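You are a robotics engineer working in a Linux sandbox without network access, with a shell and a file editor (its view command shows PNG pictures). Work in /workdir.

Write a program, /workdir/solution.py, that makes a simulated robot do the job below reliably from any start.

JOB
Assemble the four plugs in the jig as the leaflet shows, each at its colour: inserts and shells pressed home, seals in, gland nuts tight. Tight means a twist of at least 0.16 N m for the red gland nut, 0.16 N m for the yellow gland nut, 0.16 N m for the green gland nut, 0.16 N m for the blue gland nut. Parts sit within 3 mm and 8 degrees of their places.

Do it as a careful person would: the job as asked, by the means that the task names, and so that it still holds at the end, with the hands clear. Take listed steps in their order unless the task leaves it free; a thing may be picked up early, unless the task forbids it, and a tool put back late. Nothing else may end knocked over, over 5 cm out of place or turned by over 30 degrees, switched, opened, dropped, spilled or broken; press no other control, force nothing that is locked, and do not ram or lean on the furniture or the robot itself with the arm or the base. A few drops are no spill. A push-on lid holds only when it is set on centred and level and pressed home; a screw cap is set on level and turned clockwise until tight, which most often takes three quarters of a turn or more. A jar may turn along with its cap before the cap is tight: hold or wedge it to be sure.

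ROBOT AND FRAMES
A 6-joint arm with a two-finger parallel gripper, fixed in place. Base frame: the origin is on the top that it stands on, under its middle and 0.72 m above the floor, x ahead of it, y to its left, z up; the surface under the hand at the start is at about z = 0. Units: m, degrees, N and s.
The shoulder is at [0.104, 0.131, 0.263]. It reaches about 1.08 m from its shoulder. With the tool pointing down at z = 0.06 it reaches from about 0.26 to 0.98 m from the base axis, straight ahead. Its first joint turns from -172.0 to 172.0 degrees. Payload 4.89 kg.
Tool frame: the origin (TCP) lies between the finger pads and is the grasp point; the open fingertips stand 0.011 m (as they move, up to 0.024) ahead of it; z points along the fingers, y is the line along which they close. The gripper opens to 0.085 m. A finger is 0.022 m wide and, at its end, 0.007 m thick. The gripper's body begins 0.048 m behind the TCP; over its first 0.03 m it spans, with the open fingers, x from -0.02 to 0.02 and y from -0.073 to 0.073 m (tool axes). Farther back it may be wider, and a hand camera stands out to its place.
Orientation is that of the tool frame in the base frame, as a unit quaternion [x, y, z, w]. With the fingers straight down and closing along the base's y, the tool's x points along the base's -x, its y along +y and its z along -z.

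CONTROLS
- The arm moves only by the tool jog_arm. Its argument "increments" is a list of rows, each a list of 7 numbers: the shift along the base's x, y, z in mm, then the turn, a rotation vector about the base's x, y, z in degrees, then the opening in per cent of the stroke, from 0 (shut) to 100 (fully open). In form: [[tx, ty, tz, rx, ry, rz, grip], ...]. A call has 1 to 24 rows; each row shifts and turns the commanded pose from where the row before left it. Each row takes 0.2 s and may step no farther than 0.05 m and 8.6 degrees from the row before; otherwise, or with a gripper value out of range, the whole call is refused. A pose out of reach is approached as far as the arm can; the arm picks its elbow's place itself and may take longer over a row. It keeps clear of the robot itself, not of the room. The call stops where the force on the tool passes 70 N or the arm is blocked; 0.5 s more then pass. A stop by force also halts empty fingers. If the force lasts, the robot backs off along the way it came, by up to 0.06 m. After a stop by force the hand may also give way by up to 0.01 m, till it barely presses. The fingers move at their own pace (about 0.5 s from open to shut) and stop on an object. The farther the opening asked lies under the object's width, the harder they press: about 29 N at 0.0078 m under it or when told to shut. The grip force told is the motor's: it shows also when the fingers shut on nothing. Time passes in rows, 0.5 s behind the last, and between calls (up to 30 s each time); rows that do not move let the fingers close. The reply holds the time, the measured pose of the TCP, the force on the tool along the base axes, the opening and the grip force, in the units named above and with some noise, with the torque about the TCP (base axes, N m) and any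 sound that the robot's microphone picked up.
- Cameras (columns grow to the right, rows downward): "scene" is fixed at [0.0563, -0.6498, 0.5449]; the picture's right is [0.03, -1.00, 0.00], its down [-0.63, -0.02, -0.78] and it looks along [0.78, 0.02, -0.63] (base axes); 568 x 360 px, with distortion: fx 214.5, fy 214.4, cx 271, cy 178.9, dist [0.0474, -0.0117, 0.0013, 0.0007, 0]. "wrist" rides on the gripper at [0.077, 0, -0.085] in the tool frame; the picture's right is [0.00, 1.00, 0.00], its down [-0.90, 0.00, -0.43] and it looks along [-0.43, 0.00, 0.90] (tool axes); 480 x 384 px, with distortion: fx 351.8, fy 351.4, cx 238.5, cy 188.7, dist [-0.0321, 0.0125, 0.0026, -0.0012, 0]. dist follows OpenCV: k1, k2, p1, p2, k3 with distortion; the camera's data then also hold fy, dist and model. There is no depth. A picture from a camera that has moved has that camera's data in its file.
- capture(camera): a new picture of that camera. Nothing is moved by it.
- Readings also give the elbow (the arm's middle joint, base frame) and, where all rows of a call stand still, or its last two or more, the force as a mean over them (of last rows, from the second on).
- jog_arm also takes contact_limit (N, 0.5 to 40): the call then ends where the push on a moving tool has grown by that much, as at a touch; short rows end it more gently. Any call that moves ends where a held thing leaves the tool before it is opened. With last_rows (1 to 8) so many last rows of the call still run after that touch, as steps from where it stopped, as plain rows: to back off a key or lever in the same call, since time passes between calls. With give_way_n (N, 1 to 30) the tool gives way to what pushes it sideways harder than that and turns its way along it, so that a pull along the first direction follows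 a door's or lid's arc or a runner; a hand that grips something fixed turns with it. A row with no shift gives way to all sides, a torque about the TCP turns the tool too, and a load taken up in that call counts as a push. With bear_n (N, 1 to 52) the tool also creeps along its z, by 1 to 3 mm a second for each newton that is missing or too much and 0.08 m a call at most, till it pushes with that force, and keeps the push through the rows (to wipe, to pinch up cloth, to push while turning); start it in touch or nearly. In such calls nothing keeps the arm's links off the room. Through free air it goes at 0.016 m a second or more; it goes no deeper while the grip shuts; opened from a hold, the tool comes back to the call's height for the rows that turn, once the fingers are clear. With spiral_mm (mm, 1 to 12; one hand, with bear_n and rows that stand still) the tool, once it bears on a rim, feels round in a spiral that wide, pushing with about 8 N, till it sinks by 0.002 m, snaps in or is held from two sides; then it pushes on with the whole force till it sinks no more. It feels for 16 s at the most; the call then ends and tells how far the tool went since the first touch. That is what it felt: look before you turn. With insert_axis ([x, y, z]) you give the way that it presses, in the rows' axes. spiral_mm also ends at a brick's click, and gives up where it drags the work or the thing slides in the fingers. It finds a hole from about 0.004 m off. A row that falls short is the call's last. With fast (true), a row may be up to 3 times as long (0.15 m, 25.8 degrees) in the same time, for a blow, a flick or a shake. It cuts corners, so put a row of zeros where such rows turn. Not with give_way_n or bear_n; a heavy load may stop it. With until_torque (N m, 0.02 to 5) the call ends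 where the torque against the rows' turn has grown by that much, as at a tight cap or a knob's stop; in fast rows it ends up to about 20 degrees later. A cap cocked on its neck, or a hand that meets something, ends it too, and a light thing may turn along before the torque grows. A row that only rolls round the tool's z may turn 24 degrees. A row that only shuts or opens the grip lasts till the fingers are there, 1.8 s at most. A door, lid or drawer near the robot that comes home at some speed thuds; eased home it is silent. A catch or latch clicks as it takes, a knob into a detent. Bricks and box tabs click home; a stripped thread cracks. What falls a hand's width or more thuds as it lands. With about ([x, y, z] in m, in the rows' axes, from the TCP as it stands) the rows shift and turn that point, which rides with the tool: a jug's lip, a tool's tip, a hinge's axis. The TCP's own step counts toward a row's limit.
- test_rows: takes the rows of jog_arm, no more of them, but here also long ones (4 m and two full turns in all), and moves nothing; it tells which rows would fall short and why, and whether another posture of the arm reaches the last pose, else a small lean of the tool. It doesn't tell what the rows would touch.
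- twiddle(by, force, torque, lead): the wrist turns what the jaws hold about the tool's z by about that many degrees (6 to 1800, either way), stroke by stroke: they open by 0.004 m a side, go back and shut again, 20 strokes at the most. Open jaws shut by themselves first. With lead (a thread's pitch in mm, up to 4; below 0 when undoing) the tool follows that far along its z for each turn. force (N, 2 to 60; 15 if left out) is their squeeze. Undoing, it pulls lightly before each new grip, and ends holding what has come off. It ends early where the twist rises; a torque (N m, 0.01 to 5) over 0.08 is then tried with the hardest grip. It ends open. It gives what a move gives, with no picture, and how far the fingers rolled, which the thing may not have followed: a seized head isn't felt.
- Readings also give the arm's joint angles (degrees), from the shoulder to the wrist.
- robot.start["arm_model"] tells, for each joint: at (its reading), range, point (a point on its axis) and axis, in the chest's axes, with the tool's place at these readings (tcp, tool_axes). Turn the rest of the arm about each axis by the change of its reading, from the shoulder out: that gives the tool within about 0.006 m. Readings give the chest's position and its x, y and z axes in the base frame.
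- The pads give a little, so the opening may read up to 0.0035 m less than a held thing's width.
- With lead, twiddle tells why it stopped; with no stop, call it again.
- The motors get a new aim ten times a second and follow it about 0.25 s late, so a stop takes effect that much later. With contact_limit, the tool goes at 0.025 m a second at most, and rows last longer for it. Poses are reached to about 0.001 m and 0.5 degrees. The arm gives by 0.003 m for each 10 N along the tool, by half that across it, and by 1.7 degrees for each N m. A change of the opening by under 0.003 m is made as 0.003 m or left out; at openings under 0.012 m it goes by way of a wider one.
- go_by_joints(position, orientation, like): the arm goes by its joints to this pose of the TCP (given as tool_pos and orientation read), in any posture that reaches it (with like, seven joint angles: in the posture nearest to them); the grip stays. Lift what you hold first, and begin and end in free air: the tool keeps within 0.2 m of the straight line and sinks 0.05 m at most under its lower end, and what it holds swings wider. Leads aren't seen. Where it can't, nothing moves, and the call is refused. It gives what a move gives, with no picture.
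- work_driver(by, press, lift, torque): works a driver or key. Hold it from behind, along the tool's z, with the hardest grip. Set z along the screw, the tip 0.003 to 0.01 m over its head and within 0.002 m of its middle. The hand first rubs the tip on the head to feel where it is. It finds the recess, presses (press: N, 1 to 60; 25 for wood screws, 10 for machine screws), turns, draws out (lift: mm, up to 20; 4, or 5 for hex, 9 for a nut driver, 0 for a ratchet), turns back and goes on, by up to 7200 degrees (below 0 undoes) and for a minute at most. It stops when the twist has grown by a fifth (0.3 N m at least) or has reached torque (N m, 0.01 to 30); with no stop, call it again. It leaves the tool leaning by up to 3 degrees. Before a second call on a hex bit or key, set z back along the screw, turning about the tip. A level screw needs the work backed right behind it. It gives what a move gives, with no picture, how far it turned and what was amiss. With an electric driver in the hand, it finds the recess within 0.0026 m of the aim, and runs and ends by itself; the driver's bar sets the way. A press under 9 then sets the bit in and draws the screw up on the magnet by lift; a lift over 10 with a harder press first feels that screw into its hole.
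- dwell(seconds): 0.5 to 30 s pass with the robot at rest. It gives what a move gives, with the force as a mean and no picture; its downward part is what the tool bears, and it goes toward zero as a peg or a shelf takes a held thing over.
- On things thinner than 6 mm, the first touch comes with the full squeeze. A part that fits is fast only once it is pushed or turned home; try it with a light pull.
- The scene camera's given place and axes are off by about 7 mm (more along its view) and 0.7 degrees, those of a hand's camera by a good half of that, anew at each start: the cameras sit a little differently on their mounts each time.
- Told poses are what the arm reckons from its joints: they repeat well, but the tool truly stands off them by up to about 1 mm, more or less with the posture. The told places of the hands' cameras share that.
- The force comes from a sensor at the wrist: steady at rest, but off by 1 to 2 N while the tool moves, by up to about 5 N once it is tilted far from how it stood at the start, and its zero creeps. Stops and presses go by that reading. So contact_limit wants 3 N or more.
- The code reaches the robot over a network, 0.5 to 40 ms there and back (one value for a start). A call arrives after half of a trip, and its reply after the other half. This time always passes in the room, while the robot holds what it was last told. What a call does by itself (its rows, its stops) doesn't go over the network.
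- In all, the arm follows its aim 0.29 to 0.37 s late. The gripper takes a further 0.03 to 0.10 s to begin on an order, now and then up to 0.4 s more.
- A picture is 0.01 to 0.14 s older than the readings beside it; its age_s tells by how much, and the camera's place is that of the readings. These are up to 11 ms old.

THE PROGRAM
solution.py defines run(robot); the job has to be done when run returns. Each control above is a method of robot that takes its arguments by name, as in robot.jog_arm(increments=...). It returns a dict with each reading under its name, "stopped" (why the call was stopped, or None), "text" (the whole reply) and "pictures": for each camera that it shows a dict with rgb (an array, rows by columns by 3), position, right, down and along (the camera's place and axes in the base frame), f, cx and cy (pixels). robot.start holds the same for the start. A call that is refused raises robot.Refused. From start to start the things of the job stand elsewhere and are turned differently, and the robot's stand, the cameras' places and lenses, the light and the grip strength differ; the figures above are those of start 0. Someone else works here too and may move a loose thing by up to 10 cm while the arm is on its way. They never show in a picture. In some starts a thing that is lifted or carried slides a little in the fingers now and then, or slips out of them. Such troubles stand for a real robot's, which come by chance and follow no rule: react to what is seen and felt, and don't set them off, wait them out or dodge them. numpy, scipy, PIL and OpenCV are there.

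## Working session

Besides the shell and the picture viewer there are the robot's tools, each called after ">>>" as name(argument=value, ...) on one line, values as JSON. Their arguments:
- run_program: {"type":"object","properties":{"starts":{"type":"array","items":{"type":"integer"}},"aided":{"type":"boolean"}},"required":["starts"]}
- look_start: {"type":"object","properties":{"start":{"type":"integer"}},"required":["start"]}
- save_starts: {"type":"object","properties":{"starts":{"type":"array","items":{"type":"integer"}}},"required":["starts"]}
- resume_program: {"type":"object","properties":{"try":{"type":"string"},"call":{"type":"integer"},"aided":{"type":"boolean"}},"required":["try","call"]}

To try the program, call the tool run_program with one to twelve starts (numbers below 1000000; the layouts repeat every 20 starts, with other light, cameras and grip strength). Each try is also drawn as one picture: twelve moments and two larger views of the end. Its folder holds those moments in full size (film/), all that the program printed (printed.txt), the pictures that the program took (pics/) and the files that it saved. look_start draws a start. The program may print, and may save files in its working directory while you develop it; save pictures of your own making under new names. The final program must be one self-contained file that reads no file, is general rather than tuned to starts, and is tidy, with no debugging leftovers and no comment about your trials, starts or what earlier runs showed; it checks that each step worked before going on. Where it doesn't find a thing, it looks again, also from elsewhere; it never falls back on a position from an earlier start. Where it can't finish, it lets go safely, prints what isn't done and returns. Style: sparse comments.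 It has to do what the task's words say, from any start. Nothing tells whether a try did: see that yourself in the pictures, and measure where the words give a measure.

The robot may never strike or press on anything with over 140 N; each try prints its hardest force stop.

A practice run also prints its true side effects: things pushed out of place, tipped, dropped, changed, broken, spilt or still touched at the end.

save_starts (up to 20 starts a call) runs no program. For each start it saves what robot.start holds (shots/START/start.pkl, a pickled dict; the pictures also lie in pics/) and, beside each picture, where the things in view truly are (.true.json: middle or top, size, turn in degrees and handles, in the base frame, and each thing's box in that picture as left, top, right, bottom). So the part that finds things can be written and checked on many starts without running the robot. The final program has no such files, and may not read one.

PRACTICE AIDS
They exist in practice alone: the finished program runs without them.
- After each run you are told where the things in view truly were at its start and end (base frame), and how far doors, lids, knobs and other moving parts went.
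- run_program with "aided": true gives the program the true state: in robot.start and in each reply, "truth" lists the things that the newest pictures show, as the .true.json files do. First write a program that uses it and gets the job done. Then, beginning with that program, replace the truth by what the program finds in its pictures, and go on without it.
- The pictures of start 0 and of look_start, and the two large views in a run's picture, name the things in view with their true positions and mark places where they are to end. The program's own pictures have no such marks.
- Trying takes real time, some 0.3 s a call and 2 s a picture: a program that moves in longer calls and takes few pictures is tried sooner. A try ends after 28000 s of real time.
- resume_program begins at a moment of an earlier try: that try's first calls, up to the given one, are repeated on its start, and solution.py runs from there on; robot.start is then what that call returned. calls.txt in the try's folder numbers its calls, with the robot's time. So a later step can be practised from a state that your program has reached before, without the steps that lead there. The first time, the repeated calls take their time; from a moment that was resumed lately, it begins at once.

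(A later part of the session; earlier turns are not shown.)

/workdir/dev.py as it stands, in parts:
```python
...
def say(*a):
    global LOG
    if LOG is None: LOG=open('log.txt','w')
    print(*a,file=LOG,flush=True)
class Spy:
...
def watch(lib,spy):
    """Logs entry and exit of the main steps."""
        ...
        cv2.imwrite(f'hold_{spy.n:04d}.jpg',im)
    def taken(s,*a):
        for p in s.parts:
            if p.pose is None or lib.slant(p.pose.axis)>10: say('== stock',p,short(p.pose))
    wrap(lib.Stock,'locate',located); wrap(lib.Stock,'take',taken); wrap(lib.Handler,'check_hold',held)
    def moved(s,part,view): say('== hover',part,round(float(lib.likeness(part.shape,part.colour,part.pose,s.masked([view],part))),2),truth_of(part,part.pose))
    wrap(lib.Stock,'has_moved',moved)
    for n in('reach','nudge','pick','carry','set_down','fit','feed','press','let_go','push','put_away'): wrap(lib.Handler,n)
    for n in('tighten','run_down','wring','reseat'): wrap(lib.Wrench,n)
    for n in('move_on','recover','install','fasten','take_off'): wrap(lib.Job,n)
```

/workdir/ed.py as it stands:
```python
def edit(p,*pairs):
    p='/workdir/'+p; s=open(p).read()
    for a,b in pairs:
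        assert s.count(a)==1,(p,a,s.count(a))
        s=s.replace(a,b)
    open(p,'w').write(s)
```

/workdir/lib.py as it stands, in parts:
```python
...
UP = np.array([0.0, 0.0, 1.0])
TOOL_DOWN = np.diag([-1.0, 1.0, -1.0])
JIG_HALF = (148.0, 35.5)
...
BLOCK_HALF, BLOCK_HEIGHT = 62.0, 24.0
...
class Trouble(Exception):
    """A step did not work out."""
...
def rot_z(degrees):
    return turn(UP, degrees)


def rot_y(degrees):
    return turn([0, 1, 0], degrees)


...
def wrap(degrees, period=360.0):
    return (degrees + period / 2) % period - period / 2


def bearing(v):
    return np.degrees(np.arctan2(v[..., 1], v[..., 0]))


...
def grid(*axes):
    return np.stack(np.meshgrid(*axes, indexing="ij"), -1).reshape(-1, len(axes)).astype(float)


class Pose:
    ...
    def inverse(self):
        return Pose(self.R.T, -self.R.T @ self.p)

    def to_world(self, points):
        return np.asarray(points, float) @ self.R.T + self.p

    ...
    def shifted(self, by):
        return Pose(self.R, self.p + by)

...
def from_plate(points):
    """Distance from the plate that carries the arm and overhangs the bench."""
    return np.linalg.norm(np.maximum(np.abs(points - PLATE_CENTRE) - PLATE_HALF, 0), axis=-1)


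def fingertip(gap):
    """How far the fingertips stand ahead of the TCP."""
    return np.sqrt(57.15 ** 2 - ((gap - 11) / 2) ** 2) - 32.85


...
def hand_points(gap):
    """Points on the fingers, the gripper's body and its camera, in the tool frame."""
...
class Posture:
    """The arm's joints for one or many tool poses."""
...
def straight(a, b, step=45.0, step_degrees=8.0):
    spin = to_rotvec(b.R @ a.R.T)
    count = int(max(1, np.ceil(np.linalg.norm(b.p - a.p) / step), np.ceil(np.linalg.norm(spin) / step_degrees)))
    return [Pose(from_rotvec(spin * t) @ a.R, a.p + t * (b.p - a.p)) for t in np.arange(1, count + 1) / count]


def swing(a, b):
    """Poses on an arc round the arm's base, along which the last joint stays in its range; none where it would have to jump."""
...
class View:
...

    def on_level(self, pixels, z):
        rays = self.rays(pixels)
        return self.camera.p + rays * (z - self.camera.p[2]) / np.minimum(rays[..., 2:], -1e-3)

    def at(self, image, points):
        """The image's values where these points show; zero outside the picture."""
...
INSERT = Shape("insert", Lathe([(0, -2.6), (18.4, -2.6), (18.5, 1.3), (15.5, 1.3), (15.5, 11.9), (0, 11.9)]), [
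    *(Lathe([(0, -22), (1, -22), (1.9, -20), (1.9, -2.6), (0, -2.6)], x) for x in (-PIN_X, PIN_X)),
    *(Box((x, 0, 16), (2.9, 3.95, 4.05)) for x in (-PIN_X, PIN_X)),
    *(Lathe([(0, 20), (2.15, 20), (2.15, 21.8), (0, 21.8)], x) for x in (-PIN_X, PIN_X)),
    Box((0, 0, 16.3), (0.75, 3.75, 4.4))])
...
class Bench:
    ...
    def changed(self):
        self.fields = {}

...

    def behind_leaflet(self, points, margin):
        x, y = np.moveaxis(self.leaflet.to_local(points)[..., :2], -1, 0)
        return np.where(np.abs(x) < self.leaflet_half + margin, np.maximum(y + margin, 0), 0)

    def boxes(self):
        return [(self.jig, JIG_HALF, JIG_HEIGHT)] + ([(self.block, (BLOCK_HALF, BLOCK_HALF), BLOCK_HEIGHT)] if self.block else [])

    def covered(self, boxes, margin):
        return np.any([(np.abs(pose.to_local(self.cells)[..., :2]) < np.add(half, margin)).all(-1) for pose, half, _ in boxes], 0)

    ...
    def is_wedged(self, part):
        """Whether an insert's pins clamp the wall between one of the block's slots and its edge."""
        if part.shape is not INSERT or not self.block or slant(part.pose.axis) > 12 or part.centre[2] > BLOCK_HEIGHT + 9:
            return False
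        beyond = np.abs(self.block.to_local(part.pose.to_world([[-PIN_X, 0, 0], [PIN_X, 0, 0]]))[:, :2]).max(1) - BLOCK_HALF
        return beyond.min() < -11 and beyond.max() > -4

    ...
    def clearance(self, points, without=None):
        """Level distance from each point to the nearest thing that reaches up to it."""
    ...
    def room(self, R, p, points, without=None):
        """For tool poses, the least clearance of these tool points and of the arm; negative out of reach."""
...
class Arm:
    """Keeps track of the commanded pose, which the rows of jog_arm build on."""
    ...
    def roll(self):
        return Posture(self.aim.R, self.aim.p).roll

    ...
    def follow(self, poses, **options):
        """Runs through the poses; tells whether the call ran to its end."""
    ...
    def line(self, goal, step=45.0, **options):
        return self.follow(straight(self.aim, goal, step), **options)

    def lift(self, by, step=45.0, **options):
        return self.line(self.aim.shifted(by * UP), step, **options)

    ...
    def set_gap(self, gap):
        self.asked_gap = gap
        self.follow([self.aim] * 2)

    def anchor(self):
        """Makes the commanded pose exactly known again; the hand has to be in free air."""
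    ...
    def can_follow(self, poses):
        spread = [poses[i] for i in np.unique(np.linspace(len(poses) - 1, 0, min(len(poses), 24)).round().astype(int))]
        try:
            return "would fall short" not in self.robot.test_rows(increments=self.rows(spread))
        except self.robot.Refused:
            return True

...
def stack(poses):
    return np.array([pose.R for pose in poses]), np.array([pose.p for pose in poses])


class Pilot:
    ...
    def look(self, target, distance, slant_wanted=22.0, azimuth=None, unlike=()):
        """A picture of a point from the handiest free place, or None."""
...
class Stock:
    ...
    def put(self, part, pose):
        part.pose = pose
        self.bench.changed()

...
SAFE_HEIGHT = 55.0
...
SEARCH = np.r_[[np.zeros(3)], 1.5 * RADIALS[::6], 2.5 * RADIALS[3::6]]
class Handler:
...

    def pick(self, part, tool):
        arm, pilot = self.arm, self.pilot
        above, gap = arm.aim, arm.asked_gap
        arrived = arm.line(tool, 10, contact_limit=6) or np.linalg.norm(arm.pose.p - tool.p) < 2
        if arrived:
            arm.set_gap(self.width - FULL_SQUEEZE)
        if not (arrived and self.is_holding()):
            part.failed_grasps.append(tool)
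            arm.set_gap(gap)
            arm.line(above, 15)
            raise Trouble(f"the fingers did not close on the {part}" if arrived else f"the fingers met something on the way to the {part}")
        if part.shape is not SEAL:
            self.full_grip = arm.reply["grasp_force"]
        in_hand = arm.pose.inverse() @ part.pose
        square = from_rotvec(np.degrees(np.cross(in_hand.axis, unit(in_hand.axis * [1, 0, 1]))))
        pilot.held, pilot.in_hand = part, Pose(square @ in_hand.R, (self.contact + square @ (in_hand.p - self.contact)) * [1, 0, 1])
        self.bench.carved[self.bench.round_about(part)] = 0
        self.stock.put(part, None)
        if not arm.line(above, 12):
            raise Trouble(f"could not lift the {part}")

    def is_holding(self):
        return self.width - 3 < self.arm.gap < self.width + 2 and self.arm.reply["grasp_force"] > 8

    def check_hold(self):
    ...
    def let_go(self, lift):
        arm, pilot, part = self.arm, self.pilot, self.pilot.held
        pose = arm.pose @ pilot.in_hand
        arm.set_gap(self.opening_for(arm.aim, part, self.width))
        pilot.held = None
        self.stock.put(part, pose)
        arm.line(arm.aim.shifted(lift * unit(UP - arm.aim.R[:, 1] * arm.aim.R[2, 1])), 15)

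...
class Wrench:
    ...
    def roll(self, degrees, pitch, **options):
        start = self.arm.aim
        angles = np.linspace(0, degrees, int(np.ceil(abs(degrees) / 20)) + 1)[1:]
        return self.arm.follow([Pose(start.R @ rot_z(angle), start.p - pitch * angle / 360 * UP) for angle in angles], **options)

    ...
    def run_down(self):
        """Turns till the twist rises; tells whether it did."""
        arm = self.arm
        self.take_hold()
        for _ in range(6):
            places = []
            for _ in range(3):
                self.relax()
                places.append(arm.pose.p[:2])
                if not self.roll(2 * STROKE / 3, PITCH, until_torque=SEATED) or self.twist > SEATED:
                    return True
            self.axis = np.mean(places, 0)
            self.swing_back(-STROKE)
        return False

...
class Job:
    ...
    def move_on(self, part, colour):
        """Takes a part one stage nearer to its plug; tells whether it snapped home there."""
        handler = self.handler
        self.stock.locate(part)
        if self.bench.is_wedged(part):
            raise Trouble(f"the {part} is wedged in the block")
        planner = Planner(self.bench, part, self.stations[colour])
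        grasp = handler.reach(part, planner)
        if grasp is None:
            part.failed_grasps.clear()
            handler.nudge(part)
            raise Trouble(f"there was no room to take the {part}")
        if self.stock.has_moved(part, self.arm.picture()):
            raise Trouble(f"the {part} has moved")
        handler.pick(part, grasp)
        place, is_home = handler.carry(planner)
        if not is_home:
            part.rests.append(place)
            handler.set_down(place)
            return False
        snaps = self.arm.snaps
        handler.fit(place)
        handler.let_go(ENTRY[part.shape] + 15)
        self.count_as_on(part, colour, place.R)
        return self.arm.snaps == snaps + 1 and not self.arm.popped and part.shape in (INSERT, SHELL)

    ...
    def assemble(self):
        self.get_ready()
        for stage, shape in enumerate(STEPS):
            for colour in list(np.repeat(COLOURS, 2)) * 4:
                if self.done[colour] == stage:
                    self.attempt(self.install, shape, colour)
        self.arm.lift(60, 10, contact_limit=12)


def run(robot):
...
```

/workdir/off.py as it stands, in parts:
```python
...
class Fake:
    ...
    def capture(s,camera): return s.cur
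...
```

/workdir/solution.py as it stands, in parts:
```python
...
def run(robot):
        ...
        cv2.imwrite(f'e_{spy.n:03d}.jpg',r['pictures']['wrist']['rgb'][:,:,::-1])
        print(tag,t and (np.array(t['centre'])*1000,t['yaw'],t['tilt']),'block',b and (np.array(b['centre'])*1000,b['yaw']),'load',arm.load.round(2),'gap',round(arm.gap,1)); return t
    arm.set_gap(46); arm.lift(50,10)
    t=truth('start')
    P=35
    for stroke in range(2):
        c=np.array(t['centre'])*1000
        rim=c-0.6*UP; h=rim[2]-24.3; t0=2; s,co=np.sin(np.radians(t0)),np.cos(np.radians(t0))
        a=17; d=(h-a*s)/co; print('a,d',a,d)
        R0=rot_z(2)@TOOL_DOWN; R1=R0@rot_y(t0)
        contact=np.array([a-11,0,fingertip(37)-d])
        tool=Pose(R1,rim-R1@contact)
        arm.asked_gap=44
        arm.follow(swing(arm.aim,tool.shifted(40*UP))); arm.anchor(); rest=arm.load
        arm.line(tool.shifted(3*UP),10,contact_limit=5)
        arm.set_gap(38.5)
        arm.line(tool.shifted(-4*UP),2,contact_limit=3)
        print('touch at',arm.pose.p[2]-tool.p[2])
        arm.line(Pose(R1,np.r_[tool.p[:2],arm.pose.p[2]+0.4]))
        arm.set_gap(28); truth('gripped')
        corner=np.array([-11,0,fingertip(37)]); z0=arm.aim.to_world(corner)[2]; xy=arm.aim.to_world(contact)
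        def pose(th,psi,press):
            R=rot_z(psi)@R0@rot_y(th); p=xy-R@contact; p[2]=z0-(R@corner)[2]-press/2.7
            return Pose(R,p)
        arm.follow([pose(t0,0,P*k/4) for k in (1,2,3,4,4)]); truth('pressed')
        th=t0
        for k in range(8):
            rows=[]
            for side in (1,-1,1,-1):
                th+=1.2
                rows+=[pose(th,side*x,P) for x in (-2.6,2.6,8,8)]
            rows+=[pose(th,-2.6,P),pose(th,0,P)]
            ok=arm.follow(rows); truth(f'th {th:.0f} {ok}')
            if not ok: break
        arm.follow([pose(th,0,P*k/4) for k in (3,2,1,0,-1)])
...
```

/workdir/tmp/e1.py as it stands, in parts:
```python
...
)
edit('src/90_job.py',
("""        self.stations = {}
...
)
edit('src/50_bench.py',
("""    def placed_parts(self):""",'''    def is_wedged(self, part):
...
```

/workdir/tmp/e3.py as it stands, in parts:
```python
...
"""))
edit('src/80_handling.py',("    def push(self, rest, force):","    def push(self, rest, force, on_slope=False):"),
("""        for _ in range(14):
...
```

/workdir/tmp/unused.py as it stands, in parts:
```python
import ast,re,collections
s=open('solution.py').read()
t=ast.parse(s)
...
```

>>> resume_program(try="020_start12", call=95, aided=true)

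```text
start 12: the program ran to its end; ended at 240 s after 67 calls; force stops 0; side effects: none; picture: runs/045_start12/film.png
truly, at the start (base frame, m): cord seal middle [0.311, -0.774, 0.009], turned -173.0 degrees; cord seal middle [0.385, -0.721, 0.009], turned -152.0 degrees; cord seal middle [0.422, -0.782, 0.009], turned -56.0 degrees; cord seal middle [0.292, -0.982, 0.009], turned 34.0 degrees; red pin insert middle [0.274, -0.223, 0.027], turned -89.0 degrees; red plug shell middle [0.16, -0.811, 0.022], turned -54.0 degrees; red gland nut middle [0.318, -0.357, 0.011], turned -61.0 degrees; yellow pin insert middle [0.208, -0.202, 0.028], turned 94.0 degrees; yellow plug shell middle [0.254, -0.93, 0.022], turned -116.0 degrees; yellow gland nut middle [0.405, -0.425, 0.011], turned -88.0 degrees; green pin insert middle [0.274, -0.289, 0.027], turned -89.0 degrees; green plug shell middle [0.163, -0.714, 0.022], turned -36.0 degrees; green gland nut middle [0.416, -0.338, 0.011], turned -100.0 degrees; blue pin insert middle [0.229, -0.37, 0.022], turned 47.0 degrees; blue plug shell middle [0.335, -0.825, 0.022], turned -85.0 degrees; blue gland nut middle [0.508, -0.293, 0.011], turned 88.0 degrees
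truly, at the end (base frame, m): cord seal middle [0.311, -0.774, 0.009], turned -173.0 degrees; cord seal middle [0.385, -0.721, 0.009], turned -152.0 degrees; cord seal middle [0.422, -0.782, 0.009], turned -56.0 degrees; cord seal middle [0.292, -0.982, 0.009], turned 34.0 degrees; red pin insert middle [0.26, -0.459, 0.029], turned -90.0 degrees; red plug shell middle [0.16, -0.811, 0.022], turned -54.0 degrees; red gland nut middle [0.318, -0.357, 0.011], turned -61.0 degrees; yellow pin insert middle [0.208, -0.202, 0.028], turned 94.0 degrees; yellow plug shell middle [0.254, -0.93, 0.022], turned -116.0 degrees; yellow gland nut middle [0.405, -0.425, 0.011], turned -88.0 degrees; green pin insert middle [0.275, -0.288, 0.027], turned -89.0 degrees; green plug shell middle [0.163, -0.714, 0.022], turned -36.0 degrees; green gland nut middle [0.416, -0.338, 0.011], turned -100.0 degrees; blue pin insert middle [0.229, -0.37, 0.022], turned 47.0 degrees; blue plug shell middle [0.335, -0.825, 0.022], turned -85.0 degrees; blue gland nut middle [0.508, -0.293, 0.011], turned 88.0 degrees
start (array([ 208., -202.,   28.]), 94.0, 0) block None load [-0.3 -1.   0.7 -0.1] gap 46.7
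a,d 17 2.508236505966634
touch at 41.22819885868758
gripped (array([ 208., -202.,   28.]), 94.0, 0) block None load [ 0.3  0.4  0.3 -0. ] gap 27.5
pressed (array([ 208., -202.,   28.]), 94.0, 0) block None load [-0.1  0.5  0.3  0. ] gap 27.5
th 7 True (array([ 208., -202.,   28.]), 94.0, 0) block None load [-0.3 -0.3  0.2 -0. ] gap 27.5
th 12 True (array([ 208., -202.,   28.]), 94.0, 0) block None load [-0.1 -0.2  0.4 -0. ] gap 27.5
th 16 True (array([ 208., -202.,   28.]), 94.0, 0) block None load [-0.5 -0.5  0.7 -0.1] gap 27.5
th 21 True (array([ 208., -202.,   28.]), 94.0, 0) block None load [-0.5 -0.7  0.8 -0.1] gap 27.5
th 26 True (array([ 208., -202.,   28.]), 94.0, 0) block None load [-0.5 -0.3  1.5 -0.1] gap 27.5
th 31 True (array([ 208., -202.,   28.]), 94.0, 0) block None load [-0.8 -1.2  1.4 -0.1] gap 27.5
th 36 True (array([ 208., -202.,   28.]), 94.0, 0) block None load [-0.3 -1.4  1.3 -0.2] gap 27.5
th 40 True (array([ 208., -202.,   28.]), 94.0, 0) block None load [-0.7 -2.1  1.2 -0.3] gap 27.5
after (array([ 208., -202.,   28.]), 94.0, 0) block None load [ 0.1 -0.1  0.1 -0. ] gap 45.6
a,d 17 2.508236505966634
touch at 52.22819885868758
gripped (array([ 208., -202.,   28.]), 94.0, 0) block None load [ 0.   0.3 -0.1 -0. ] gap 27.5
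pressed (array([ 208., -202.,   28.]), 94.0, 0) block None load [-0.1  0.2  0.4  0. ] gap 27.5
th 7 True (array([ 208., -202.,   28.]), 94.0, 0) block None load [ 0.1 -0.2  0.4 -0. ] gap 27.5
th 12 True (array([ 208., -202.,   28.]), 94.0, 0) block None load [-0.1 -0.4  0.4 -0. ] gap 27.5
th 16 True (array([ 208., -202.,   28.]), 94.0, 0) block None load [-0.4 -0.2  0.9 -0. ] gap 27.5
th 21 True (array([ 208., -202.,   28.]), 94.0, 0) block None load [-0.9 -0.7  0.4 -0.1] gap 27.5
th 26 True (array([ 208., -202.,   28.]), 94.0, 0) block None load [-0.6 -0.9  0.9 -0.1] gap 27.5
th 31 True (array([ 208., -202.,   28.]), 94.0, 0) block None load [-0.6 -1.1  1.5 -0.1] gap 27.5
th 36 True (array([ 208., -202.,   28.]), 94.0, 0) block None load [-0.4 -1.1  1.2 -0.1] gap 27.5
th 40 True (array([ 208., -202.,   28.]), 94.0, 0) block None load [-0.8 -1.2  1.5 -0.2] gap 27.5
after (array([ 208., -202.,   28.]), 94.0, 0) block None load [-0.2  0.4  0.1 -0. ] gap 45.6
```

```bash
cd /workdir; head -14 runs/045_start12/log.txt | cut -c1-420
```

```text
1 capture 
2 t=132 jog 2  [ 208.4 -202.7   57.9] F [0.1, -0.6, 1.0] T [0.02, -0.04, -0.04] gap 46.4 0.0 j6 148.4 
3 t=134 jog 5  [ 208.5 -202.7  107.8] F [-0.3, -1.0, 0.7] T [0.08, -0.1, -0.08] gap 46.7 0.1 j6 148.4 
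4 capture 
5 t=140 jog 24  [ 213.4 -203.1   88.8] F [-0.1, 0.2, 0.5] T [-0.05, -0.04, 0.0] gap 43.5 0.0 j6 -56.9 
6 t=140 jog 3  [ 213.4 -203.    88.7] F [0.1, 0.1, 0.5] T [-0.03, -0.03, -0.01] gap 43.5 0.1 j6 -56.7 out of reach, approached as far as the arm can: row 1 (row 1: the arm would meet the robot's body; short by 0.001 m and 8.0 degrees)
7 go_by_joints REFUSED it found no way there; nothing moved
8 t=141 jog 4 {'contact_limit': 5} [ 213.4 -203.1   88.7] F [-0.2, 0.4, 0.4] T [-0.06, -0.05, 0.01] gap 43.5 0.0 j6 -56.7 out of reach, approached as far as the arm can: row 1 (row 1: the arm would meet the robot's body; short by 0.01 m and 6.0 degrees)
9 t=143 jog 2  [ 213.4 -203.1   88.7] F [0.0, 0.3, 0.5] T [-0.06, -0.02, 0.0] gap 38.9 0.1 j6 -56.7 
10 t=144 jog 4 {'contact_limit': 3} [ 213.4 -203.1   88.7] F [-0.1, 0.4, 0.5] T [-0.07, -0.05, 0.0] gap 38.9 0.0 j6 -56.7 
11 t=145 jog 2  [ 213.5 -203.   134. ] F [0.3, 0.5, 0.5] T [-0.08, 0.02, 0.0] gap 38.9 0.0 j6 -56.7 
12 t=147 jog 2  [ 213.5 -203.1  134.1] F [0.3, 0.4, 0.3] T [-0.07, 0.01, -0.01] gap 27.5 0.1 j6 -56.7 
13 capture 
14 t=148 jog 5  [ 213.5 -203.   121.6] F [-0.1, 0.5, 0.3] T [-0.07, -0.04, 0.01] gap 27.5 0.0 j6 -56.7 
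```

```bash
cd /workdir; python - <<'E'
s=open('solution.py').read()
s=s.replace("R0=rot_z(2)@TOOL_DOWN; R1=R0@rot_y(t0)","R0=rot_z(183)@TOOL_DOWN; R1=R0@rot_y(-t0)")
s=s.replace("contact=np.array([a-11,0","contact=np.array([11-a,0").replace("corner=np.array([-11,0","corner=np.array([11,0").replace("R0@rot_y(th)","R0@rot_y(-th)").replace("range(8)","range(6)")
s=s.replace("print('touch at',arm.pose.p[2]-tool.p[2])","print('touch at',arm.pose.p[2]-tool.p[2]); assert arm.pose.p[2]<tool.p[2]+4")
open('solution.py','w').write(s)
E
```

```text
(no output)
```

>>> resume_program(try="020_start12", call=95, aided=true)

```text
start 12: the program crashed; ended at 140 s after 9 calls; force stops 0; side effects: none; picture: runs/046_start12/film.png
truly, at the start (base frame, m): cord seal middle [0.311, -0.774, 0.009], turned -173.0 degrees; cord seal middle [0.385, -0.721, 0.009], turned -152.0 degrees; cord seal middle [0.422, -0.782, 0.009], turned -56.0 degrees; cord seal middle [0.292, -0.982, 0.009], turned 34.0 degrees; red pin insert middle [0.274, -0.223, 0.027], turned -89.0 degrees; red plug shell middle [0.16, -0.811, 0.022], turned -54.0 degrees; red gland nut middle [0.318, -0.357, 0.011], turned -61.0 degrees; yellow pin insert middle [0.208, -0.202, 0.028], turned 94.0 degrees; yellow plug shell middle [0.254, -0.93, 0.022], turned -116.0 degrees; yellow gland nut middle [0.405, -0.425, 0.011], turned -88.0 degrees; green pin insert middle [0.274, -0.289, 0.027], turned -89.0 degrees; green plug shell middle [0.163, -0.714, 0.022], turned -36.0 degrees; green gland nut middle [0.416, -0.338, 0.011], turned -100.0 degrees; blue pin insert middle [0.229, -0.37, 0.022], turned 47.0 degrees; blue plug shell middle [0.335, -0.825, 0.022], turned -85.0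 degrees; blue gland nut middle [0.508, -0.293, 0.011], turned 88.0 degrees
truly, at the end (base frame, m): cord seal middle [0.311, -0.774, 0.009], turned -173.0 degrees; cord seal middle [0.385, -0.721, 0.009], turned -152.0 degrees; cord seal middle [0.422, -0.782, 0.009], turned -56.0 degrees; cord seal middle [0.292, -0.982, 0.009], turned 34.0 degrees; red pin insert middle [0.26, -0.459, 0.029], turned -90.0 degrees; red plug shell middle [0.16, -0.811, 0.022], turned -54.0 degrees; red gland nut middle [0.318, -0.357, 0.011], turned -61.0 degrees; yellow pin insert middle [0.208, -0.202, 0.028], turned 94.0 degrees; yellow plug shell middle [0.254, -0.93, 0.022], turned -116.0 degrees; yellow gland nut middle [0.405, -0.425, 0.011], turned -88.0 degrees; green pin insert middle [0.275, -0.288, 0.027], turned -89.0 degrees; green plug shell middle [0.163, -0.714, 0.022], turned -36.0 degrees; green gland nut middle [0.416, -0.338, 0.011], turned -100.0 degrees; blue pin insert middle [0.229, -0.37, 0.022], turned 47.0 degrees; blue plug shell middle [0.335, -0.825, 0.022], turned -85.0 degrees; blue gland nut middle [0.508, -0.293, 0.011], turned 88.0 degrees
start (array([ 208., -202.,   28.]), 94.0, 0) block None load [-0.3 -1.   0.7 -0.1] gap 46.7
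a,d 17 2.508236505966634
touch at 42.328198858687585
Traceback (most recent call last):
  File "solution.py", line 27, in run
    print('touch at',arm.pose.p[2]-tool.p[2]); assert arm.pose.p[2]<tool.p[2]+4
                                                      ^^^^^^^^^^^^^^^^^^^^^^^^^
AssertionError
```

```bash
cd /workdir; head -14 runs/046_start12/log.txt | cut -c1-420; cat > tmp/k1.py <<'E'
import sys; sys.path.insert(0,'/workdir')
from lib import *
np.set_printoptions(precision=1,suppress=True,linewidth=170)
for yaw in range(3,360,30):
  for th in (-30,-2,2,30):
    R=rot_z(yaw)@TOOL_DOWN@rot_y(th); p=np.array([208,-202,46.])
    P=Posture(R,p); print(yaw,th,P.in_reach,round(float(P.roll)),round(float(from_plate(hand_points(44)@R.T+p).min())),end=' | ')
  print()
E
python tmp/k1.py
```

```text
1 capture 
2 t=132 jog 2  [ 208.4 -202.7   57.9] F [0.1, -0.6, 1.0] T [0.02, -0.04, -0.04] gap 46.4 0.0 j6 148.4 
3 t=134 jog 5  [ 208.5 -202.6  107.7] F [-0.3, -1.0, 0.7] T [0.08, -0.1, -0.08] gap 46.7 0.0 j6 148.4 
4 capture 
5 t=136 jog 6  [ 213.8 -201.8   89.8] F [-0.3, -0.1, 0.5] T [0.0, -0.06, -0.01] gap 43.5 0.1 j6 101.9 out of reach, approached as far as the arm can: row 6 (row 6: the arm would meet the robot's body; short by 0.003 m and 6.0 degrees)
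6 go_by_joints REFUSED it found no way there; nothing moved
7 t=137 jog 4 {'contact_limit': 5} [ 213.8 -201.8   89.9] F [0.1, 0.0, 0.5] T [0.0, -0.01, 0.0] gap 43.5 0.1 j6 102.0 out of reach, approached as far as the arm can: row 1 (row 1: the arm would meet the robot's body; short by 0.01 m and 2.0 degrees)
8 t=138 jog 2  [ 213.8 -201.8   89.8] F [0.0, -0.2, 0.5] T [0.01, -0.03, -0.01] gap 38.9 0.1 j6 102.0 
9 t=140 jog 4 {'contact_limit': 3} [ 213.8 -201.8   89.8] F [0.0, -0.1, 0.2] T [0.0, -0.02, -0.01] gap 38.9 0.1 j6 102.0 
3 -30 False -129 0 | 3 -2 False -91 2 | 3 2 False -87 8 | 3 30 True -59 41 | 
33 -30 False -146 0 | 33 -2 False -121 3 | 33 2 False -117 7 | 33 30 False -89 25 | 
63 -30 True -163 0 | 63 -2 False -150 0 | 63 2 False -148 0 | 63 30 False -128 6 | 
93 -30 False -179 0 | 93 -2 False -179 0 | 93 2 False -179 0 | 93 30 False -178 0 | 
123 -30 True 164 15 | 123 -2 False 152 1 | 123 2 False 150 0 | 123 30 False 97 0 | 
153 -30 True 144 36 | 153 -2 False 123 8 | 153 2 False 119 4 | 153 30 False 69 0 | 
183 -30 True 121 43 | 183 -2 False 93 8 | 183 2 False 89 4 | 183 30 False 51 0 | 
213 -30 False 91 25 | 213 -2 False 63 7 | 213 2 False 59 4 | 213 30 False 34 0 | 
243 -30 False 52 6 | 243 -2 False 32 0 | 243 2 False 30 0 | 243 30 True 17 0 | 
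273 -30 False 2 0 | 273 -2 False 1 0 | 273 2 False 1 0 | 273 30 True 1 0 | 
303 -30 False -83 0 | 303 -2 False -30 0 | 303 2 False -28 1 | 303 30 True -16 15 | 
333 -30 False -111 0 | 333 -2 False -61 2 | 333 2 False -57 8 | 333 30 True -36 36 | 
```

```bash
cd /workdir; python - <<'E'
s=open('solution.py').read()
s=s.replace("R0=rot_z(183)@TOOL_DOWN; R1=R0@rot_y(-t0)","R0=rot_z(345)@TOOL_DOWN; R1=R0@rot_y(t0)")
s=s.replace("contact=np.array([11-a,0","contact=np.array([a-11,0").replace("corner=np.array([11,0","corner=np.array([-11,0").replace("R0@rot_y(-th)","R0@rot_y(th)").replace("range(6)","range(7)")
s=s.replace("t0=2;","t0=16;").replace("a=17; d=(h-a*s)/co;","d=max(1.5,(h-17*s)/co); a=(h-d*co)/s;")
open('solution.py','w').write(s)
E
```

```text
(no output)
```

>>> resume_program(try="020_start12", call=95, aided=true)

```text
start 12: the program ran to its end; ended at 236 s after 63 calls; force stops 0; side effects: none; picture: runs/047_start12/film.png
truly, at the start (base frame, m): cord seal middle [0.311, -0.774, 0.009], turned -173.0 degrees; cord seal middle [0.385, -0.721, 0.009], turned -152.0 degrees; cord seal middle [0.422, -0.782, 0.009], turned -56.0 degrees; cord seal middle [0.292, -0.982, 0.009], turned 34.0 degrees; red pin insert middle [0.274, -0.223, 0.027], turned -89.0 degrees; red plug shell middle [0.16, -0.811, 0.022], turned -54.0 degrees; red gland nut middle [0.318, -0.357, 0.011], turned -61.0 degrees; yellow pin insert middle [0.208, -0.202, 0.028], turned 94.0 degrees; yellow plug shell middle [0.254, -0.93, 0.022], turned -116.0 degrees; yellow gland nut middle [0.405, -0.425, 0.011], turned -88.0 degrees; green pin insert middle [0.274, -0.289, 0.027], turned -89.0 degrees; green plug shell middle [0.163, -0.714, 0.022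], turned -36.0 degrees; green gland nut middle [0.416, -0.338, 0.011], turned -100.0 degrees; blue pin insert middle [0.229, -0.37, 0.022], turned 47.0 degrees; blue plug shell middle [0.335, -0.825, 0.022], turned -85.0 degrees; blue gland nut middle [0.508, -0.293, 0.011], turned 88.0 degrees
truly, at the end (base frame, m): cord seal middle [0.311, -0.774, 0.009], turned -173.0 degrees; cord seal middle [0.385, -0.721, 0.009], turned -152.0 degrees; cord seal middle [0.422, -0.782, 0.009], turned -56.0 degrees; cord seal middle [0.292, -0.982, 0.009], turned 34.0 degrees; red pin insert middle [0.26, -0.459, 0.029], turned -90.0 degrees; red plug shell middle [0.16, -0.811, 0.022], turned -54.0 degrees; red gland nut middle [0.318, -0.357, 0.011], turned -61.0 degrees; yellow pin insert middle [0.21, -0.201, 0.029], turned 85.0 degrees; yellow plug shell middle [0.254, -0.93, 0.022], turned -116.0 degrees; yellow gland nut middle [0.405, -0.425, 0.011], turned -88.0 degrees; green pin insert middle [0.257, -0.298, 0.027], turned -100.0 degrees; green plug shell middle [0.163, -0.714, 0.022], turned -36.0 degrees; green gland nut middle [0.416, -0.338, 0.011], turned -100.0 degrees; blue pin insert middle [0.229, -0.37, 0.022], turned 47.0 degrees; blue plug shell middle [0.335, -0.825, 0.022], turned -85.0 degrees; blue gland nut middle [0.508, -0.293, 0.011], turned 88.0 degrees
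start (array([ 208., -202.,   28.]), 94.0, 0) block None load [-0.4 -0.6  0.7 -0.1] gap 46.7
a,d 6.01553969772286 1.5
touch at -1.0505048880775405
gripped (array([ 208., -202.,   28.]), 93.0, 0) block None load [-0.2  0.6  0.2 -0. ] gap 36.7
pressed (array([ 208., -202.,   28.]), 93.0, 0) block None load [-3.9  9.2 43.5 -0.1] gap 36.7
th 21 True (array([ 208., -206.,   28.]), 85.0, 0) block None load [-5.7 -1.3 35.  -0.7] gap 36.5
th 26 True (array([ 208., -206.,   28.]), 84.0, 2) block None load [-5.4 -1.1 35.9 -0.7] gap 36.5
th 30 True (array([ 209., -205.,   28.]), 87.0, 1) block None load [ 0.6 -2.1 36.3 -0.6] gap 36.5
th 35 True (array([ 208., -206.,   28.]), 85.0, 0) block None load [-5.8 -5.8 34.5 -0.7] gap 36.5
th 40 True (array([ 209., -205.,   28.]), 86.0, 0) block None load [-2.5 -5.2 35.7 -0.7] gap 36.5
th 45 True (array([ 209., -206.,   28.]), 85.0, 1) block None load [-4.4 -6.9 36.3 -0.8] gap 36.5
th 50 True (array([ 209., -205.,   28.]), 85.0, 0) block None load [-3.6 -7.6 38.7 -0.8] gap 36.5
after (array([ 208., -201.,   28.]), 86.0, 1) block None load [-0.4 -0.6  1.  -0.1] gap 46.4
a,d 6.01553969772286 1.5
touch at -2.0505048880775476
gripped (array([ 208., -201.,   28.]), 86.0, 1) block None load [-0.3 -0.8  1.  -0. ] gap 36.5
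pressed (array([ 208., -201.,   28.]), 86.0, 1) block None load [-3.3  9.  44.4 -0.1] gap 36.5
th 21 True (array([ 208., -203.,   28.]), 83.0, 2) block None load [-6.2  4.6 41.1 -0.8] gap 36.5
th 26 True (array([ 208., -203.,   28.]), 83.0, 3) block None load [-7.1  4.6 41.3 -0.9] gap 36.5
th 30 True (array([ 210., -206.,   28.]), 81.0, 3) block None load [-5.7 -7.2 36.2 -0.7] gap 36.5
th 35 True (array([ 212., -205.,   28.]), 84.0, 4) block None load [ 0.5 -2.9 36.8 -0.7] gap 36.5
th 40 True (array([ 212., -205.,   28.]), 84.0, 4) block None load [ 0.  -3.2 39.4 -0.8] gap 36.5
th 45 True (array([ 212., -205.,   28.]), 84.0, 3) block None load [ 1.2 -5.3 39.9 -0.8] gap 36.5
th 50 True (array([ 212., -205.,   29.]), 84.0, 4) block None load [-0.2 -5.4 42.2 -0.8] gap 36.5
after (array([ 210., -201.,   29.]), 85.0, 3) block None load [-0.3 -0.2  0.5 -0.1] gap 46.4
```

```bash
cd /workdir; cp solution.py tmp/exp047.py; cat > solution.py <<'E'
import sys; sys.path.insert(0,'/workdir')
from lib import *
from dev import *
def run(robot):
    spy=Spy(robot)
    st=dict(robot.start); st['pictures']=spy.capture(camera='wrist')['pictures']; spy.start=st
    arm=Arm(spy); arm.asked_gap=22; rest=np.zeros(4)
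    def truth(tag):
        r=spy.capture(camera='wrist'); T={t['name']:t for t in r['truth']}; t=T.get('yellow pin insert'); b=T.get('green pin insert')
        cv2.imwrite(f'e_{spy.n:03d}.jpg',r['pictures']['wrist']['rgb'][:,:,::-1])
        load=arm.load-rest; c=np.array(t['centre'])*1000
        tw=load[3]-np.cross(c-arm.pose.p,load[:3])[2]/1000
        print(tag,c,t['yaw'],t['tilt'],'block',b and b['yaw'],'rel',b and wrap(t['yaw']-b['yaw'],180),'F',load[:3],'tw %.2f'%tw,'gap',round(arm.gap,1)); return t
    arm.set_gap(46); arm.lift(50,10)
    t=truth('start'); c=np.array(t['centre'])*1000
    R0=rot_z(299)@TOOL_DOWN; R1=R0@rot_y(16)
    contact=np.array([0,0,fingertip(31)-4.2]); tool=Pose(R1,c+8*UP-R1@contact)
    arm.asked_gap=42
    arm.follow(swing(arm.aim,tool.shifted(40*UP))); arm.anchor(); arm.line(tool,10,contact_limit=5); rest=arm.load
    arm.set_gap(20); truth('gripped')
    def pose(psi,press): 
        R=rot_z(psi); return Pose(R@tool.R,c+R@(tool.p-c)-press/2.7*UP)
    for P in (14,):
        arm.follow([pose(0,P)]*2); truth('pressed')
        for psi in (3,6,9,12,9,6,3,0,-3,-6,-9,-12,-15,-9,-3,3):
            arm.follow([pose(psi,P)]*2); truth(f'psi {psi}')
    arm.follow([pose(0,0)]*2); arm.set_gap(46); arm.lift(40,10); truth('end')
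E
```

```text
(no output)
```

>>> resume_program(try="020_start12", call=95, aided=true)

```text
start 12: the program ran to its end; ended at 167 s after 47 calls; force stops 0; side effects: none; picture: runs/048_start12/film.png
truly, at the start (base frame, m): cord seal middle [0.311, -0.774, 0.009], turned -173.0 degrees; cord seal middle [0.385, -0.721, 0.009], turned -152.0 degrees; cord seal middle [0.422, -0.782, 0.009], turned -56.0 degrees; cord seal middle [0.292, -0.982, 0.009], turned 34.0 degrees; red pin insert middle [0.274, -0.223, 0.027], turned -89.0 degrees; red plug shell middle [0.16, -0.811, 0.022], turned -54.0 degrees; red gland nut middle [0.318, -0.357, 0.011], turned -61.0 degrees; yellow pin insert middle [0.208, -0.202, 0.028], turned 94.0 degrees; yellow plug shell middle [0.254, -0.93, 0.022], turned -116.0 degrees; yellow gland nut middle [0.405, -0.425, 0.011], turned -88.0 degrees; green pin insert middle [0.274, -0.289, 0.027], turned -89.0 degrees; green plug shell middle [0.163, -0.714, 0.022], turned -36.0 degrees; green gland nut middle [0.416, -0.338, 0.011], turned -100.0 degrees; blue pin insert middle [0.229, -0.37, 0.022], turned 47.0 degrees; blue plug shell middle [0.335, -0.825, 0.022], turned -85.0 degrees; blue gland nut middle [0.508, -0.293, 0.011], turned 88.0 degrees
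truly, at the end (base frame, m): cord seal middle [0.311, -0.774, 0.009], turned -173.0 degrees; cord seal middle [0.385, -0.721, 0.009], turned -152.0 degrees; cord seal middle [0.422, -0.782, 0.009], turned -56.0 degrees; cord seal middle [0.292, -0.982, 0.009], turned 34.0 degrees; red pin insert middle [0.26, -0.459, 0.029], turned -90.0 degrees; red plug shell middle [0.16, -0.811, 0.022], turned -54.0 degrees; red gland nut middle [0.318, -0.357, 0.011], turned -61.0 degrees; yellow pin insert middle [0.207, -0.2, 0.027], turned 87.0 degrees; yellow plug shell middle [0.254, -0.93, 0.022], turned -116.0 degrees; yellow gland nut middle [0.405, -0.425, 0.011], turned -88.0 degrees; green pin insert middle [0.263, -0.293, 0.027], turned -95.0 degrees; green plug shell middle [0.163, -0.714, 0.022], turned -36.0 degrees; green gland nut middle [0.416, -0.338, 0.011], turned -100.0 degrees; blue pin insert middle [0.229, -0.37, 0.022], turned 47.0 degrees; blue plug shell middle [0.335, -0.825, 0.022], turned -85.0 degrees; blue gland nut middle [0.508, -0.293, 0.011], turned 88.0 degrees
start [ 208. -202.   28.] 94.0 0 block -89.0 rel 3.0 F [-0.4 -0.6  0.7] tw -0.06 gap 46.7
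gripped [ 208. -202.   28.] 94.0 0 block -89.0 rel 3.0 F [ 0.2 -0.6 -0.3] tw -0.00 gap 30.8
pressed [ 208. -202.   28.] 94.0 0 block -89.0 rel 3.0 F [-0.7  3.2 17.8] tw -0.06 gap 30.8
psi 3 [ 208. -202.   28.] 95.0 0 block -89.0 rel 4.0 F [ 0.4  3.4 17.8] tw -0.13 gap 30.8
psi 6 [ 208. -202.   27.] 95.0 0 block -89.0 rel 4.0 F [ 1.4  0.4 16.2] tw -0.16 gap 30.8
psi 9 [ 208. -202.   27.] 96.0 1 block -89.0 rel 5.0 F [ 0.8  1.  16.6] tw -0.20 gap 30.5
psi 12 [ 208. -202.   27.] 97.0 1 block -89.0 rel 6.0 F [ 0.1  1.1 13.1] tw -0.29 gap 30.5
psi 9 [ 208. -202.   27.] 95.0 0 block -89.0 rel 4.0 F [ 2.2  1.7 14. ] tw 0.10 gap 30.5
psi 6 [ 208. -202.   27.] 92.0 1 block -89.0 rel 1.0 F [ 0.2  0.6 12.9] tw 0.16 gap 30.5
psi 3 [ 208. -202.   27.] 89.0 1 block -89.0 rel -2.0 F [ 0.1  0.  13. ] tw 0.14 gap 30.5
psi 0 [ 208. -202.   27.] 86.0 1 block -89.0 rel -5.0 F [-0.2  0.3 13.1] tw 0.30 gap 30.5
psi -3 [ 208. -202.   27.] 84.0 0 block -90.0 rel -6.0 F [-0.7 -0.6 13.2] tw 0.26 gap 30.5
psi -6 [ 208. -202.   27.] 82.0 0 block -91.0 rel -7.0 F [ 0.7 -1.8 12.2] tw 0.34 gap 30.5
psi -9 [ 208. -202.   27.] 80.0 0 block -93.0 rel -7.0 F [-0.4  0.3 12.8] tw 0.35 gap 30.5
psi -12 [ 207. -202.   27.] 77.0 0 block -95.0 rel -8.0 F [ 0.5 -1.9  9.5] tw 0.31 gap 30.5
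psi -15 [ 207. -202.   27.] 74.0 0 block -98.0 rel -8.0 F [ 0.6 -1.1 10.2] tw 0.33 gap 30.5
psi -9 [ 207. -202.   27.] 79.0 0 block -98.0 rel -3.0 F [ 0.2 -0.6 10.6] tw -0.16 gap 30.5
psi -3 [ 207. -201.   27.] 84.0 0 block -97.0 rel 1.0 F [-1.5 -1.5 10.1] tw -0.21 gap 30.5
psi 3 [ 207. -201.   27.] 89.0 0 block -94.0 rel 3.0 F [ 1.   0.6 10.2] tw -0.26 gap 30.5
end [ 207. -200.   27.] 87.0 0 block -95.0 rel 2.0 F [ 0.5 -0.2 -0.5] tw -0.01 gap 46.4
```

```bash
cd /workdir; cp solution.py tmp/exp048.py
cat > src/85_wedged.py <<'E'


# ---------------------------------------------------------------- freeing a wedged insert

BLOCK_RIM = (rot_z([0, 90, 180, 270]) @ grid([BLOCK_HALF], np.linspace(-BLOCK_HALF, BLOCK_HALF, 12), [3 - BLOCK_HEIGHT / 2]).T).transpose(0, 2, 1).reshape(-1, 3)
SLOT_MIDDLE = 33.0
BACKING_FORCE, WIGGLE, PIN_DEPTH = 7.0, 5.5, 20.0


class Corkscrew:
    """Backs the block against the jig, twists the insert out of it, sets it into its slot, and brings the block back."""

    def __init__(self, handler, part):
        self.handler, self.arm, self.bench, self.part = handler, handler.arm, handler.bench, part
        self.home = self.bench.block
        self.in_block = self.home.inverse() @ part.pose

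    def berths(self):
        """Places where a face of the block far from the insert meets a side of the jig: (block pose, direction into the jig)."""
        jig = self.bench.jig
        for side, quarter in itertools.product(range(4), range(4)):
            (inward, across, _), (depth, span) = (jig.R @ rot_z(90 * side)).T, np.roll(JIG_HALF, side)
            R = jig.R @ rot_z(90 * quarter)
            offset = R @ self.in_block.p
            for along in np.arange(-span, span + 1, span / round(span / 12)) if offset @ inward < -20 else ():
                centre = jig.p - (depth + BLOCK_HALF) * inward + (along - offset @ across) * across
                yield Pose(R, np.r_[centre[:2], self.home.p[2]]), inward

    def plan(self, tool):
        """The shortest free way to a berth, as poses of the block."""
        bench, grasp, options = self.bench, self.home.inverse() @ tool, []
        bench.carved[bench.covered(bench.boxes()[1:], 20)] = 0
        bench.put_block(None)
        for berth, inward in self.berths():
            way = straight(self.home, berth.shifted(-10 * inward), 10, 4)
            free = bench.clearance(np.array([pose.to_world(BLOCK_RIM) for pose in way[1:]]), self.part).min(initial=9)
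            if free > 0 and bench.room(*stack([pose @ grasp for pose in way + [berth]]), hand_points(INSERT.width), self.part).min() > 0:
                options.append((len(way) - min(free, 9), [self.home] + way, berth, inward))
        bench.put_block(self.home)
        for _, way, berth, inward in sorted(options, key=first)[:5]:
            if self.arm.can_follow([pose @ grasp for pose in way + [berth]]):
                return way, berth, inward
        raise Trouble(f"the {self.part} is wedged in the block, which has no free way to the jig")

    def twist_out(self, inward, rest):
        """The pins slide while they are twisted to and fro, and the block's weight then draws them out."""
        arm, pilot = self.arm, self.handler.pilot
        start, advance = arm.aim, 0.0
        pivot = start.to_world(pilot.in_hand.p)
        middle = wrap(bearing(inward) - bearing(start.R @ pilot.in_hand.R[:, 0]), 90)
        for rise in np.minimum(np.arange(1, 80), PIN_DEPTH + 3):
            advance += np.clip((BACKING_FORCE + (arm.load - rest)[:3] @ inward) / 8, -1, 1)
            if advance > 5 or not self.handler.is_holding():
                break
            turns = rot_z(middle + WIGGLE * np.array([1, 1, 0, -1, -1, 0] * 4))
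            arm.follow([Pose(R @ start.R, pivot + R @ (start.p - pivot) + advance * inward + rise * UP) for R in turns])
        return Pose(arm.aim.R, pivot - arm.aim.R @ pilot.in_hand.p)

    def free(self, tool):
        arm, handler = self.arm, self.handler
        way, berth, inward = self.plan(tool)
        handler.close_on(self.part, tool)
        grasp, rest = self.home.inverse() @ arm.aim, arm.load
        if not arm.follow([pose @ grasp for pose in way[1:]], contact_limit=8) or arm.line(arm.aim.shifted(25 * inward), 2, contact_limit=4):
            raise Trouble("the block did not come up against the jig")
        self.bench.put_block(berth)
        low = self.twist_out(inward, rest)
        into_slot = np.r_[SLOT_MIDDLE * np.sign(self.in_block.p[:2]) - self.in_block.p[:2], 0]
        for offset in SEARCH:
            arm.line(low.shifted(berth.R @ into_slot + offset + (PIN_DEPTH + 4) * UP), 10)
            if arm.lift(-PIN_DEPTH, 2, contact_limit=3):
                break
            arm.lift(5)
        else:
            raise Trouble(f"the {self.part} does not go into its slot")
        grasp = berth.inverse() @ arm.aim
        arm.follow([pose @ grasp for pose in way[::-1]], contact_limit=8)
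        self.bench.put_block(self.home)
        handler.let_go(SAFE_HEIGHT)
E
PYTHONPATH=. python - <<'E'
from ed import edit
edit('src/80_handling.py',("""    def pick(self, part, tool):
        arm, pilot = self.arm, self.pilot
""","""    def close_on(self, part, tool):
        arm, pilot = self.arm, self.pilot
"""),("""        self.stock.put(part, None)
        if not arm.line(above, 12):
""","""        self.stock.put(part, None)

    def pick(self, part, tool):
        above = self.arm.aim
        self.close_on(part, tool)
        if not self.arm.line(above, 12):
"""))
edit('src/50_bench.py',("""    def behind_leaflet(self""","""    def put_block(self, pose):
        self.block = pose
        self.changed()

    def behind_leaflet(self"""))
edit('src/90_job.py',("""        if self.bench.is_wedged(part):
            raise Trouble(f"the {part} is wedged in the block")
""",""),("""        handler.pick(part, grasp)
        place, is_home""","""        if self.bench.is_wedged(part):
            Corkscrew(handler, part).free(grasp)
            return False
        handler.pick(part, grasp)
        place, is_home"""),
("""        self.arm.lift(60, 10, contact_limit=12)
""","""        self.arm.lift(60, 10, contact_limit=12)
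        self.pilot.look(self.bench.jig.p + 50 * UP, 330, 8, bearing(self.bench.jig.R[:, 1]))
"""))
edit('src/20_view.py',("""    def on_level(self, pixels, z):
        rays = self.rays(pixels)
        return self.camera.p + rays * (z - self.camera.p[2]) / np.minimum(rays[..., 2:], -1e-3)

""",""))
edit('dev.py',("""    for n in('tighten',""","""    for n in('plan','twist_out','free'): wrap(lib.Corkscrew,n)
    for n in('tighten',"""))
E
./build.sh
cat > solution.py <<'E'
import sys; sys.path.insert(0,'/workdir')
import lib
from lib import *
from dev import *
def run(robot):
    spy=Spy(robot); watch(lib,spy); lib.STEPS=(INSERT,)
    lib.print=lambda *a:(say('PRINT',*a),print(*a))
    follow=lib.Arm.follow
    def f(a,poses,**k):
        r=follow(a,poses,**k)
        if spy.tag in('twist_out',):
            q=spy.capture(camera='wrist'); T={t['name']:t for t in q.get('truth',[])}; t=T.get('yellow pin insert'); b=T.get('slotted block')
            cv2.imwrite(f'e_{spy.n:03d}.jpg',q['pictures']['wrist']['rgb'][:,:,::-1])
            say('   TRUTH',*[(np.array(x['centre'])*1000,x['yaw'],x['tilt']) for x in (t,b) if x])
        return r
    lib.Arm.follow=f
    try: lib.run(spy)
    except Exception: say(traceback.format_exc()); print(traceback.format_exc()[-600:])
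E
cp solution.py tmp/dev_wedge.py
```

```text
(no output)
```

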